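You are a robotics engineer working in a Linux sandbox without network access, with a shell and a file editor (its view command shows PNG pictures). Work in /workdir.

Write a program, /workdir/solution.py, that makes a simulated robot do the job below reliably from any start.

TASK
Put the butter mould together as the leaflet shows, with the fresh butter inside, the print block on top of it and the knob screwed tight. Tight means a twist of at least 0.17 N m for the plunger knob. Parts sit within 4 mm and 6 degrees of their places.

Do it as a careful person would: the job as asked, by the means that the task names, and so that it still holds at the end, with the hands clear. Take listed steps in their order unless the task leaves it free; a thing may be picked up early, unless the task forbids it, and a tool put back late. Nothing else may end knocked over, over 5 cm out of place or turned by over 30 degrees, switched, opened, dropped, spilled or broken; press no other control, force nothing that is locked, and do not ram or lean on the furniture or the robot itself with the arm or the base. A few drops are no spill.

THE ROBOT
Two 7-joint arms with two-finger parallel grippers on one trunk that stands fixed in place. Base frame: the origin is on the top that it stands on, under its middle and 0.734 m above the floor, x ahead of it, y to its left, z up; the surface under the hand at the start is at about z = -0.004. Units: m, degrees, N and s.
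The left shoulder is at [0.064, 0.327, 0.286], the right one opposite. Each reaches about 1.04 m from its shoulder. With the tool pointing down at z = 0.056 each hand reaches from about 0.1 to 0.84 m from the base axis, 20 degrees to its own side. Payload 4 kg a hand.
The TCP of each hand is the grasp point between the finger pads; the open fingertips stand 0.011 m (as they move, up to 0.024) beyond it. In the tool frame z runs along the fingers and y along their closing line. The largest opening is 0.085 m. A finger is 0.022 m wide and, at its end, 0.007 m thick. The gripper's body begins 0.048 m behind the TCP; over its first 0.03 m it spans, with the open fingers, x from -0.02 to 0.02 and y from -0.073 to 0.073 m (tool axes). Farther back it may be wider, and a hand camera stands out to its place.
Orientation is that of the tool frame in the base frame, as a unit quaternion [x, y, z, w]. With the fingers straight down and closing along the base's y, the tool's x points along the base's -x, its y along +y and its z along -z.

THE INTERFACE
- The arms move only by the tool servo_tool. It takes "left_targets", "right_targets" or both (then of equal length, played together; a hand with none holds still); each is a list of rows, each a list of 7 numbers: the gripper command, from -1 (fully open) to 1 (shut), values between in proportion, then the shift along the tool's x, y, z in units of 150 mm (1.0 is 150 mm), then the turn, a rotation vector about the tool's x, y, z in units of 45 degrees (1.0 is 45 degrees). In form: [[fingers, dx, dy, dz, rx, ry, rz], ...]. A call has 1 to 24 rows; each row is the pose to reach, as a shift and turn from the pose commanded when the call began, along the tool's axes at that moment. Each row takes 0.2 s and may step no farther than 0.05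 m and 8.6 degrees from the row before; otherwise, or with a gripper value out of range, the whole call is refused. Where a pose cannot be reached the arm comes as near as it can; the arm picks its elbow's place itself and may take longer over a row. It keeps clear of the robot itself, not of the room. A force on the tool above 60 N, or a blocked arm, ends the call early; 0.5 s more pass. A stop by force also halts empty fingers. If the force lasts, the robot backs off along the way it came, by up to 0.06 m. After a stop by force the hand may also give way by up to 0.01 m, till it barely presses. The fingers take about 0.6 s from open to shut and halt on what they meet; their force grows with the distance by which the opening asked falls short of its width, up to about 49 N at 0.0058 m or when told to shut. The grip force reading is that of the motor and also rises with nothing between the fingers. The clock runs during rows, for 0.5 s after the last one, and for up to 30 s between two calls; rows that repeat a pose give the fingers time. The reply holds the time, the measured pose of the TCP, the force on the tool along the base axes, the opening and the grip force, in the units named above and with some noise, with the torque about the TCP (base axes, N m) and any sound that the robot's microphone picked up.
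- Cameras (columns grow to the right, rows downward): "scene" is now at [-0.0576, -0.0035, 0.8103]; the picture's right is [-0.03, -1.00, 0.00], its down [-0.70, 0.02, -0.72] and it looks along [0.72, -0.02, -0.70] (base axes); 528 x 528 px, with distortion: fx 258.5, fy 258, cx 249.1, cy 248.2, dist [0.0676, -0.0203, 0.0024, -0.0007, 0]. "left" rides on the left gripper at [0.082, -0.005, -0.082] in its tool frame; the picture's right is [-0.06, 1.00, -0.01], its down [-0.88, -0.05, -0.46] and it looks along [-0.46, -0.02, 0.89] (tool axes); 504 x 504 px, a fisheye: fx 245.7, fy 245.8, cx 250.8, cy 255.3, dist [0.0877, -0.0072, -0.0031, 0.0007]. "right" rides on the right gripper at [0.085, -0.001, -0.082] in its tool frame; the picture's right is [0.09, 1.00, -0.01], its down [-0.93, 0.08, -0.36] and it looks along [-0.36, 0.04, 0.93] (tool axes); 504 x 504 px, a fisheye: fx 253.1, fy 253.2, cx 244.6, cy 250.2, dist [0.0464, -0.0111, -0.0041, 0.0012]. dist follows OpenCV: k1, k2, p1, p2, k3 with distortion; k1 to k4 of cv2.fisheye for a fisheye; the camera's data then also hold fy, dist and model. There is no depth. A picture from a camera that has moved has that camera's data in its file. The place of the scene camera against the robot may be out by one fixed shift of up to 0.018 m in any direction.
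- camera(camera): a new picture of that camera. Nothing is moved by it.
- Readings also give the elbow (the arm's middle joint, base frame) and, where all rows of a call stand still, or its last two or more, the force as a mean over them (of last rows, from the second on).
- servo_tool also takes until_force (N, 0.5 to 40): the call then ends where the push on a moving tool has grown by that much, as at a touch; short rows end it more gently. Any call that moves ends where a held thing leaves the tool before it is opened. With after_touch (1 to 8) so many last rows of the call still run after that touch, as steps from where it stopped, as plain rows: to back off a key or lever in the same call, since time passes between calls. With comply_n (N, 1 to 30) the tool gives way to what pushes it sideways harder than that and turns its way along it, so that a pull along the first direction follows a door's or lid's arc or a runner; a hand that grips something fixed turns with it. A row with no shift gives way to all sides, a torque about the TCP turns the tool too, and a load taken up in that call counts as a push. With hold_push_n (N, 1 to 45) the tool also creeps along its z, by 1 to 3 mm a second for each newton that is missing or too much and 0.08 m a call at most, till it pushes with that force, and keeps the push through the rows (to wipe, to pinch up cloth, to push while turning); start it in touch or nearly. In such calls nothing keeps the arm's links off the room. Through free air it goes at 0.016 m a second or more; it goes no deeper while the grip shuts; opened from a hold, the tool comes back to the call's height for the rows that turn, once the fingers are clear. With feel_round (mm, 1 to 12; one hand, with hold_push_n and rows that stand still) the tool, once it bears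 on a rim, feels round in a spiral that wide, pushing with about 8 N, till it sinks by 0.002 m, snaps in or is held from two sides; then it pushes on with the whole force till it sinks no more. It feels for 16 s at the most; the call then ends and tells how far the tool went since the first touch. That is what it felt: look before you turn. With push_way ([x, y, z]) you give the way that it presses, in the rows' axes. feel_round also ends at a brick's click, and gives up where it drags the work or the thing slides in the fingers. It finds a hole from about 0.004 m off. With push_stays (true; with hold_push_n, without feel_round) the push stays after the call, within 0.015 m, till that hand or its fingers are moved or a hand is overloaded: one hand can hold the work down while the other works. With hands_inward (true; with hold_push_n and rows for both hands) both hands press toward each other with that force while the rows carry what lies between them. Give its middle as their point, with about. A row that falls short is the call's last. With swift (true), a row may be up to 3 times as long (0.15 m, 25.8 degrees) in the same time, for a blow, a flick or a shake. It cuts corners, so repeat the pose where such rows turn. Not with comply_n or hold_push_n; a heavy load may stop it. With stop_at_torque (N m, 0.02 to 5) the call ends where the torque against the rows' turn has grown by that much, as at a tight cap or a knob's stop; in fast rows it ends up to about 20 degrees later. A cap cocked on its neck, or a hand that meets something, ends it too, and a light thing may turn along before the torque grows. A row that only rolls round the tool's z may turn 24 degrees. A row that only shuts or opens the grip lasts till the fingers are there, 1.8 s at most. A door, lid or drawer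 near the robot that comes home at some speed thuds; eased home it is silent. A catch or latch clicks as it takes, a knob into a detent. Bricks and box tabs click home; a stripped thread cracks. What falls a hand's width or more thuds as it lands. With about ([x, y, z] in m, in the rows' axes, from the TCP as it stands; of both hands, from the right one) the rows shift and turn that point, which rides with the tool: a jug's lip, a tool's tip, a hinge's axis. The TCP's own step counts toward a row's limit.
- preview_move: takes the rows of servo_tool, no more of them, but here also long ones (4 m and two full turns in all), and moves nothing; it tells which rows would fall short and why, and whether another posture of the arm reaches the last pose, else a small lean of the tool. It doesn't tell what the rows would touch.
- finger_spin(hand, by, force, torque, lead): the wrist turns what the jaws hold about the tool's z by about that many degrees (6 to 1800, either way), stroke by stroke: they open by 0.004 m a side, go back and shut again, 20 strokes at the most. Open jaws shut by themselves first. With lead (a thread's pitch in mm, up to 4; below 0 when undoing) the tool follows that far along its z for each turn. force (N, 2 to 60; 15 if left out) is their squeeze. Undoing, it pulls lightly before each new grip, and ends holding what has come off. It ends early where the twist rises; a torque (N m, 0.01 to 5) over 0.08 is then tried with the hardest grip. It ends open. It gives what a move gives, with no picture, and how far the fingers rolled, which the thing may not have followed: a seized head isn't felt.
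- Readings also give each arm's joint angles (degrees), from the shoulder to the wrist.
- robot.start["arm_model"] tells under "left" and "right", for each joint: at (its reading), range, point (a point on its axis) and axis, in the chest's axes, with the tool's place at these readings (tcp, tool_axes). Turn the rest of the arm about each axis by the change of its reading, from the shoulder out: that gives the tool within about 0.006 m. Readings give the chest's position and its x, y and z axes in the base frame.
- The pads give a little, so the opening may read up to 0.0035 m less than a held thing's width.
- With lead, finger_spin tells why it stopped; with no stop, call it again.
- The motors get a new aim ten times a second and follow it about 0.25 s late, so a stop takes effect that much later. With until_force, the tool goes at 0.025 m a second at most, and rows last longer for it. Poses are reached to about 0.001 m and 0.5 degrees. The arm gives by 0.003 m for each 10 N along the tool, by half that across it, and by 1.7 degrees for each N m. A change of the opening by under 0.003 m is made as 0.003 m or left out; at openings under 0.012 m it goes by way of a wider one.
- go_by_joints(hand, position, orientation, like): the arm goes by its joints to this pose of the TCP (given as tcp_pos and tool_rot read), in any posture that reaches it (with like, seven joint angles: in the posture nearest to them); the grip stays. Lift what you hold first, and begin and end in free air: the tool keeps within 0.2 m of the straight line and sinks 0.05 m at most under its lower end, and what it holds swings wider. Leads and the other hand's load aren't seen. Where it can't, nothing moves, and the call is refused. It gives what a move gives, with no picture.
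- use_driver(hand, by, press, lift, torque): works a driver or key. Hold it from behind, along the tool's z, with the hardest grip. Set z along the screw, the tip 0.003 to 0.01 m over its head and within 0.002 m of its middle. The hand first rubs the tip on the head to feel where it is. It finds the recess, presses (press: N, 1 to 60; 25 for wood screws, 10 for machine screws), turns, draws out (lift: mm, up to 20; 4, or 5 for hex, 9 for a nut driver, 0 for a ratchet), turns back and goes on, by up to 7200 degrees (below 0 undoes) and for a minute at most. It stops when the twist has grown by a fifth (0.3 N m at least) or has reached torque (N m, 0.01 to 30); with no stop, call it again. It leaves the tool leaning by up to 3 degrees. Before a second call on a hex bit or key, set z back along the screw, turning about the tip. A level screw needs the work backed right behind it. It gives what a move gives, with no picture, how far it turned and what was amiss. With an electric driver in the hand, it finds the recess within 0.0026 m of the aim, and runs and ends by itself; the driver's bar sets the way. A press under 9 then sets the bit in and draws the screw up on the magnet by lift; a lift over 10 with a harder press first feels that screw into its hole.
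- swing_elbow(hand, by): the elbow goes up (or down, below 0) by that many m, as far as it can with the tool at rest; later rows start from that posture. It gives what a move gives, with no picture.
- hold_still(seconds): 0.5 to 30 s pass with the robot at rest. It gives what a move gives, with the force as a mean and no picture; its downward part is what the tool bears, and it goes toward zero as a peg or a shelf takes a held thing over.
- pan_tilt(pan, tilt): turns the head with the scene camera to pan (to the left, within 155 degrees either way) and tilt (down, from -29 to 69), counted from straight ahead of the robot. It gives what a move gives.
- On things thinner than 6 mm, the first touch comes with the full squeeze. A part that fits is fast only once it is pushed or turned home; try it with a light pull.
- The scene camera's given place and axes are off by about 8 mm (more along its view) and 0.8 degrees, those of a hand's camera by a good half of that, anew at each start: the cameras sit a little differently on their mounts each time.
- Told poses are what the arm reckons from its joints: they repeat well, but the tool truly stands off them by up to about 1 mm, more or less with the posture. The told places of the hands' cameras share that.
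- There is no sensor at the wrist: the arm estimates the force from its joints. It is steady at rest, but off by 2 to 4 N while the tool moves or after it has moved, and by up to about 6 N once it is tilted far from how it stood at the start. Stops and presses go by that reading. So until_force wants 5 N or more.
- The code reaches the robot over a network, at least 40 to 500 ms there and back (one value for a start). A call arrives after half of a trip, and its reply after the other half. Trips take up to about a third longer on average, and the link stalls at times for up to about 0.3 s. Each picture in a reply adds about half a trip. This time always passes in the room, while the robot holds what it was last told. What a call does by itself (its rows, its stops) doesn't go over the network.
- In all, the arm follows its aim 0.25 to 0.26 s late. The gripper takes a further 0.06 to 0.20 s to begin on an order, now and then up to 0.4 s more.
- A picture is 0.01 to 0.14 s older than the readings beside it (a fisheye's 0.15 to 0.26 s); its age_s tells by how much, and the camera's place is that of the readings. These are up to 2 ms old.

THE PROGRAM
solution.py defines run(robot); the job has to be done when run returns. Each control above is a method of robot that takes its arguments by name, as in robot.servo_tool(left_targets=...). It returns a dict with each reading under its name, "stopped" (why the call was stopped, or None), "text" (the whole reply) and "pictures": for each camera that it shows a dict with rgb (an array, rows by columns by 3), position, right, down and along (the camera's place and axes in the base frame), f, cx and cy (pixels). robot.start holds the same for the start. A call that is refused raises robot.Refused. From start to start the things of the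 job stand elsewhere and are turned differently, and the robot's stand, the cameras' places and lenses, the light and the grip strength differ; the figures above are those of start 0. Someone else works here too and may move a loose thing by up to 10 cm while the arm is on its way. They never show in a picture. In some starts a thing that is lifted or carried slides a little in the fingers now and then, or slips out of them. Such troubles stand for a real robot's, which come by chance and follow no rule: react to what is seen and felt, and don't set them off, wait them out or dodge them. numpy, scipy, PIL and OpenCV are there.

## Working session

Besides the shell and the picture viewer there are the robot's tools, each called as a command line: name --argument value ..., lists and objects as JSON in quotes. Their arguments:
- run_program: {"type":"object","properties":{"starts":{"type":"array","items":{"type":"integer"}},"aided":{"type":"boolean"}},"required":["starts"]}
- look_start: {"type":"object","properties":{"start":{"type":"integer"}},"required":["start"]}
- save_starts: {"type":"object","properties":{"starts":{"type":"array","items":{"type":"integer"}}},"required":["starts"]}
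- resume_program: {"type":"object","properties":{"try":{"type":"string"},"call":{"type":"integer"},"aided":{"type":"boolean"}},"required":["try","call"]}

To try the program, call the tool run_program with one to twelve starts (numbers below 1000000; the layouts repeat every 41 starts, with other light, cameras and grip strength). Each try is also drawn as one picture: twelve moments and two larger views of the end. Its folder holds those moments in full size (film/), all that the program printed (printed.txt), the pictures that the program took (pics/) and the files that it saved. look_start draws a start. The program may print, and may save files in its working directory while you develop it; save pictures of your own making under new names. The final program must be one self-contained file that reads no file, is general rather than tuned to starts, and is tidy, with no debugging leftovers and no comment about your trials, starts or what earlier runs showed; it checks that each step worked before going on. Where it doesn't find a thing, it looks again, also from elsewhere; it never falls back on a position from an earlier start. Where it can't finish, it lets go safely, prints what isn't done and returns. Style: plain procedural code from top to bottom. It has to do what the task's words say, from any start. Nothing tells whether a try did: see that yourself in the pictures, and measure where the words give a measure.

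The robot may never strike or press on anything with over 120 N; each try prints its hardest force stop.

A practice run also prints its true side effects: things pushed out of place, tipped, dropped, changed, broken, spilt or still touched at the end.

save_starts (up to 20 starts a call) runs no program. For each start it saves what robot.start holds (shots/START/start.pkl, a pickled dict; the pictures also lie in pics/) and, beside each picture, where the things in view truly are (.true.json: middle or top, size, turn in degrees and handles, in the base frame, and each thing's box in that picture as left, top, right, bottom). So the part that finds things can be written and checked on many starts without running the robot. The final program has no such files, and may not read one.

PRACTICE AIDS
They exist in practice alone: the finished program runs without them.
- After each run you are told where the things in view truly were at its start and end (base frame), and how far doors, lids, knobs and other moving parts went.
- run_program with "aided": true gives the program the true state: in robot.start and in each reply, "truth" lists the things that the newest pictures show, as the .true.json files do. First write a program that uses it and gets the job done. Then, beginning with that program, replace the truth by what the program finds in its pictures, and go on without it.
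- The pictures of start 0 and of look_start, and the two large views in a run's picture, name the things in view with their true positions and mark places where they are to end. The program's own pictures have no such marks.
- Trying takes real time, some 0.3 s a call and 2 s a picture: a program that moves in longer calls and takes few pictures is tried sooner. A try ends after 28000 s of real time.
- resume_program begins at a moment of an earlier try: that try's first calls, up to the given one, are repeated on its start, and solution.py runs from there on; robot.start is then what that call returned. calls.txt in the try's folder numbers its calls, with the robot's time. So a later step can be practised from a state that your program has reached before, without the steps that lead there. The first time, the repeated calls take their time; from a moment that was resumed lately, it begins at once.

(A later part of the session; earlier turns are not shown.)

View /workdir/view/butter068.png

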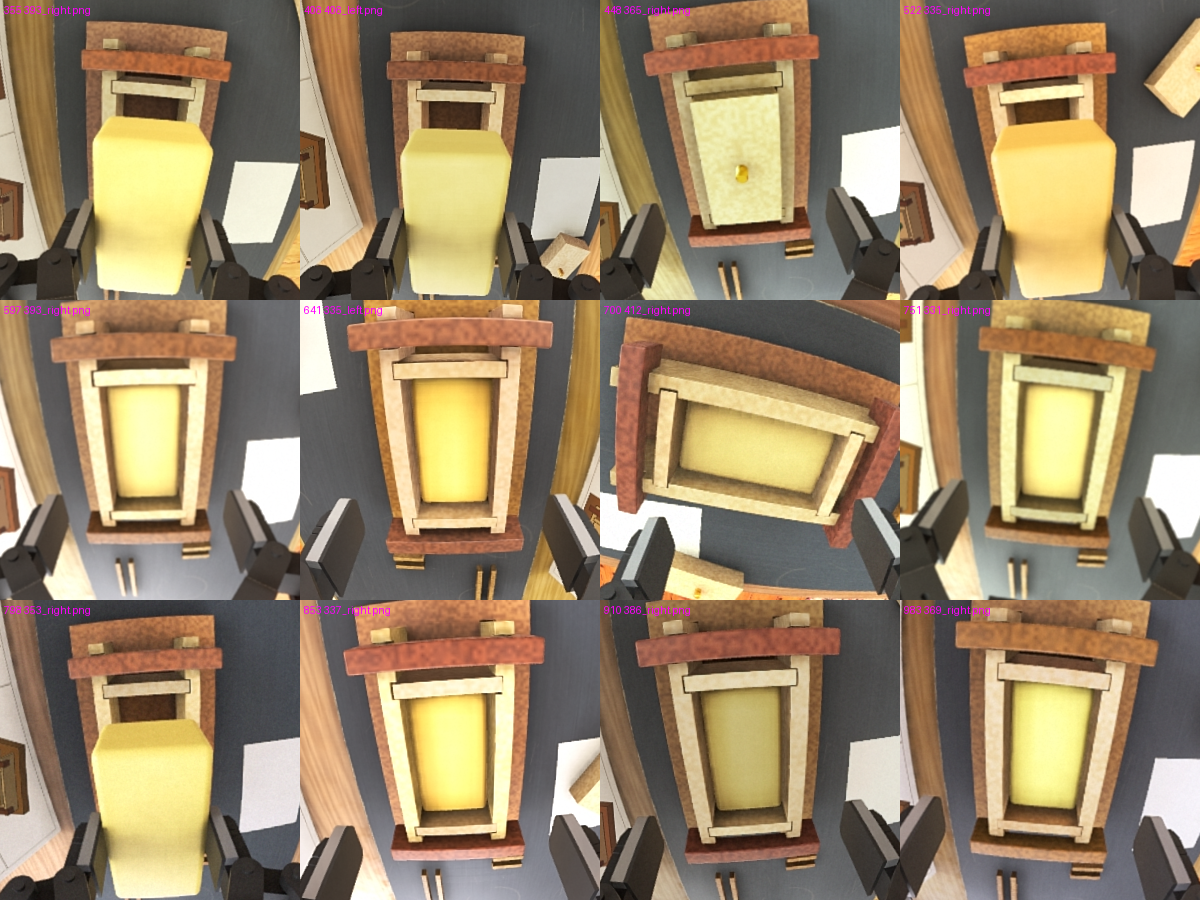

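```bash
cd /workdir && python3 - <<'E'
import glob,os
from PIL import Image,ImageDraw
num=lambda p:int(os.path.basename(p).split('_')[0])
def pics(s,c): return sorted(glob.glob(f'runs/068_start{s}/pics/*_{c}.png'),key=num)
F=[]
for s,c,n in ((355,'right',383),(406,'left',406),(522,'right',335),(798,'right',353)):
    F+=[p for p in pics(s,c) if num(p)>n][:2]
F+=[p for p in pics(448,'right') if num(p)<365][-6:-2]
F+=[p for p in pics(355,'right') if 61<num(p)<70]
W=Image.new('RGB',(1500,900))
for i,p in enumerate(F):
    im=Image.open(p).convert('RGB').resize((300,300));ImageDraw.Draw(im).text((4,4),p.split('start')[1],fill=(255,0,255));W.paste(im,(300*(i%5),300*(i//5)))
W.save('view/more068.png');print(F)
E
```

```text
['runs/068_start355/pics/393_right.png', 'runs/068_start355/pics/397_right.png', 'runs/068_start406/pics/410_left.png', 'runs/068_start406/pics/418_left.png', 'runs/068_start522/pics/339_right.png', 'runs/068_start522/pics/347_right.png', 'runs/068_start798/pics/357_right.png', 'runs/068_start798/pics/365_right.png', 'runs/068_start448/pics/323_right.png', 'runs/068_start448/pics/331_right.png', 'runs/068_start448/pics/338_right.png', 'runs/068_start448/pics/341_right.png', 'runs/068_start355/pics/067_right.png']
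```

View /workdir/view/more068.png

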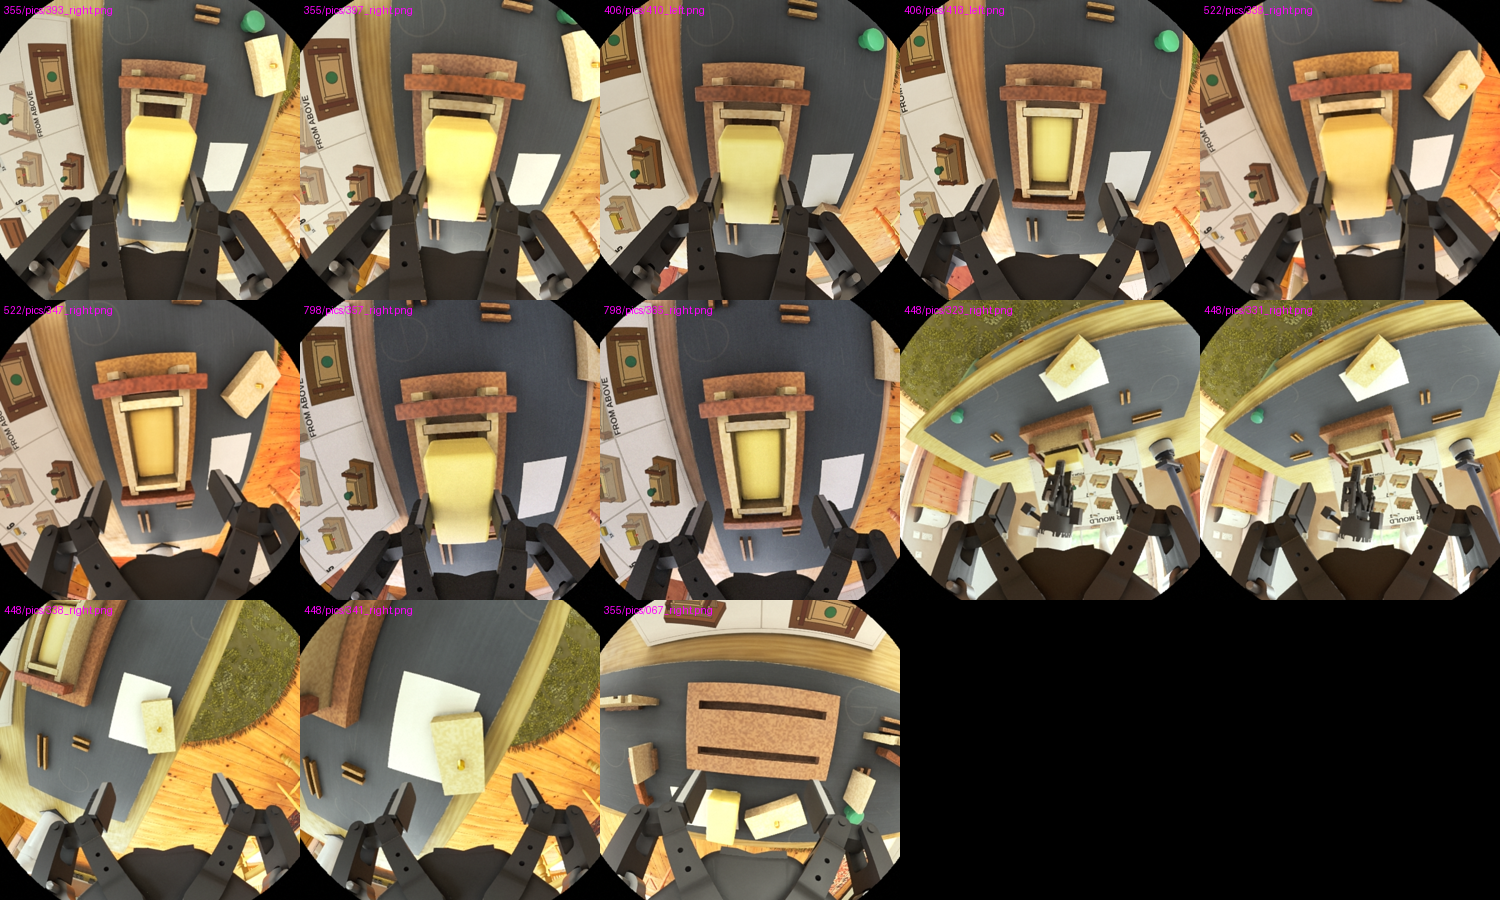

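```bash
cd /workdir && cmp solution.py runs/068_start983/solution.py && echo "solution.py is the tested build" && cat runs/068_*/printed.txt | sort | uniq -c && grep -l slipped runs/068_*/printed.txt | wc -l
```

```text
solution.py is the tested build
      1 Setback: the board could not be touched at the chosen spot.
      4 Setback: the end slipped out of the fingers.
      1 Setback: the knob slipped out of the fingers.
      1 Setback: the print block slipped out of the fingers.
      1 Setback: the side slipped out of the fingers.
      1 Setback: the yoke slipped out of the fingers.
     12 The mould is together and the knob is tight.
6
```

```bash
cd /workdir && python3 - <<'E'
import glob,os
from PIL import Image,ImageDraw
num=lambda p:int(os.path.basename(p).split('_')[0])
P=sorted(glob.glob('runs/068_start355/pics/*_right.png'),key=num)
F=[p for p in P if num(p)>397][:1]+[p for p in P if num(p)>67][:5]
W=Image.new('RGB',(1260,840))
for i,p in enumerate(F):
    im=Image.open(p).convert('RGB').resize((420,420));ImageDraw.Draw(im).text((4,4),p.split('start')[1],fill=(255,0,255));W.paste(im,(420*(i%3),420*(i//3)))
W.save('view/touch355.png');print(F)
E
```

```text
['runs/068_start355/pics/405_right.png', 'runs/068_start355/pics/071_right.png', 'runs/068_start355/pics/075_right.png', 'runs/068_start355/pics/079_right.png', 'runs/068_start355/pics/084_right.png', 'runs/068_start355/pics/087_right.png']
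```

View /workdir/view/touch355.png

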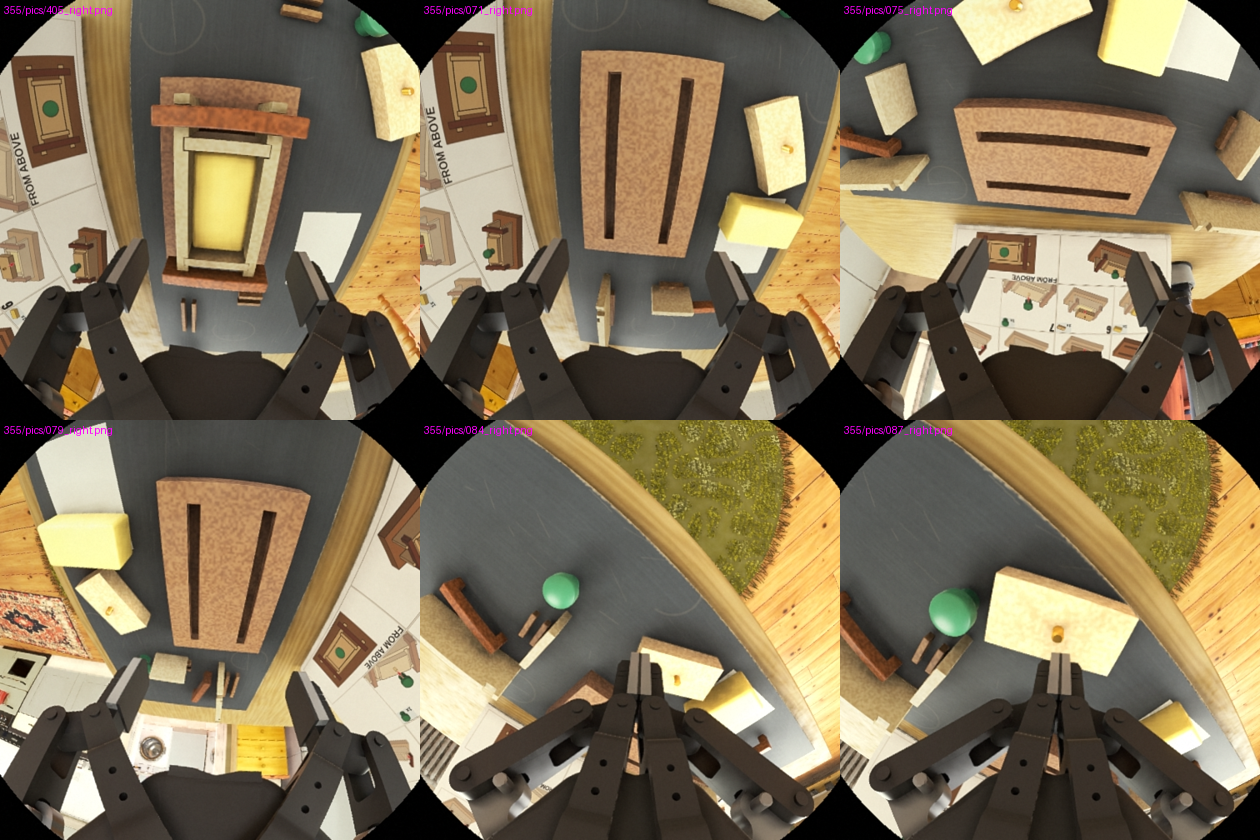

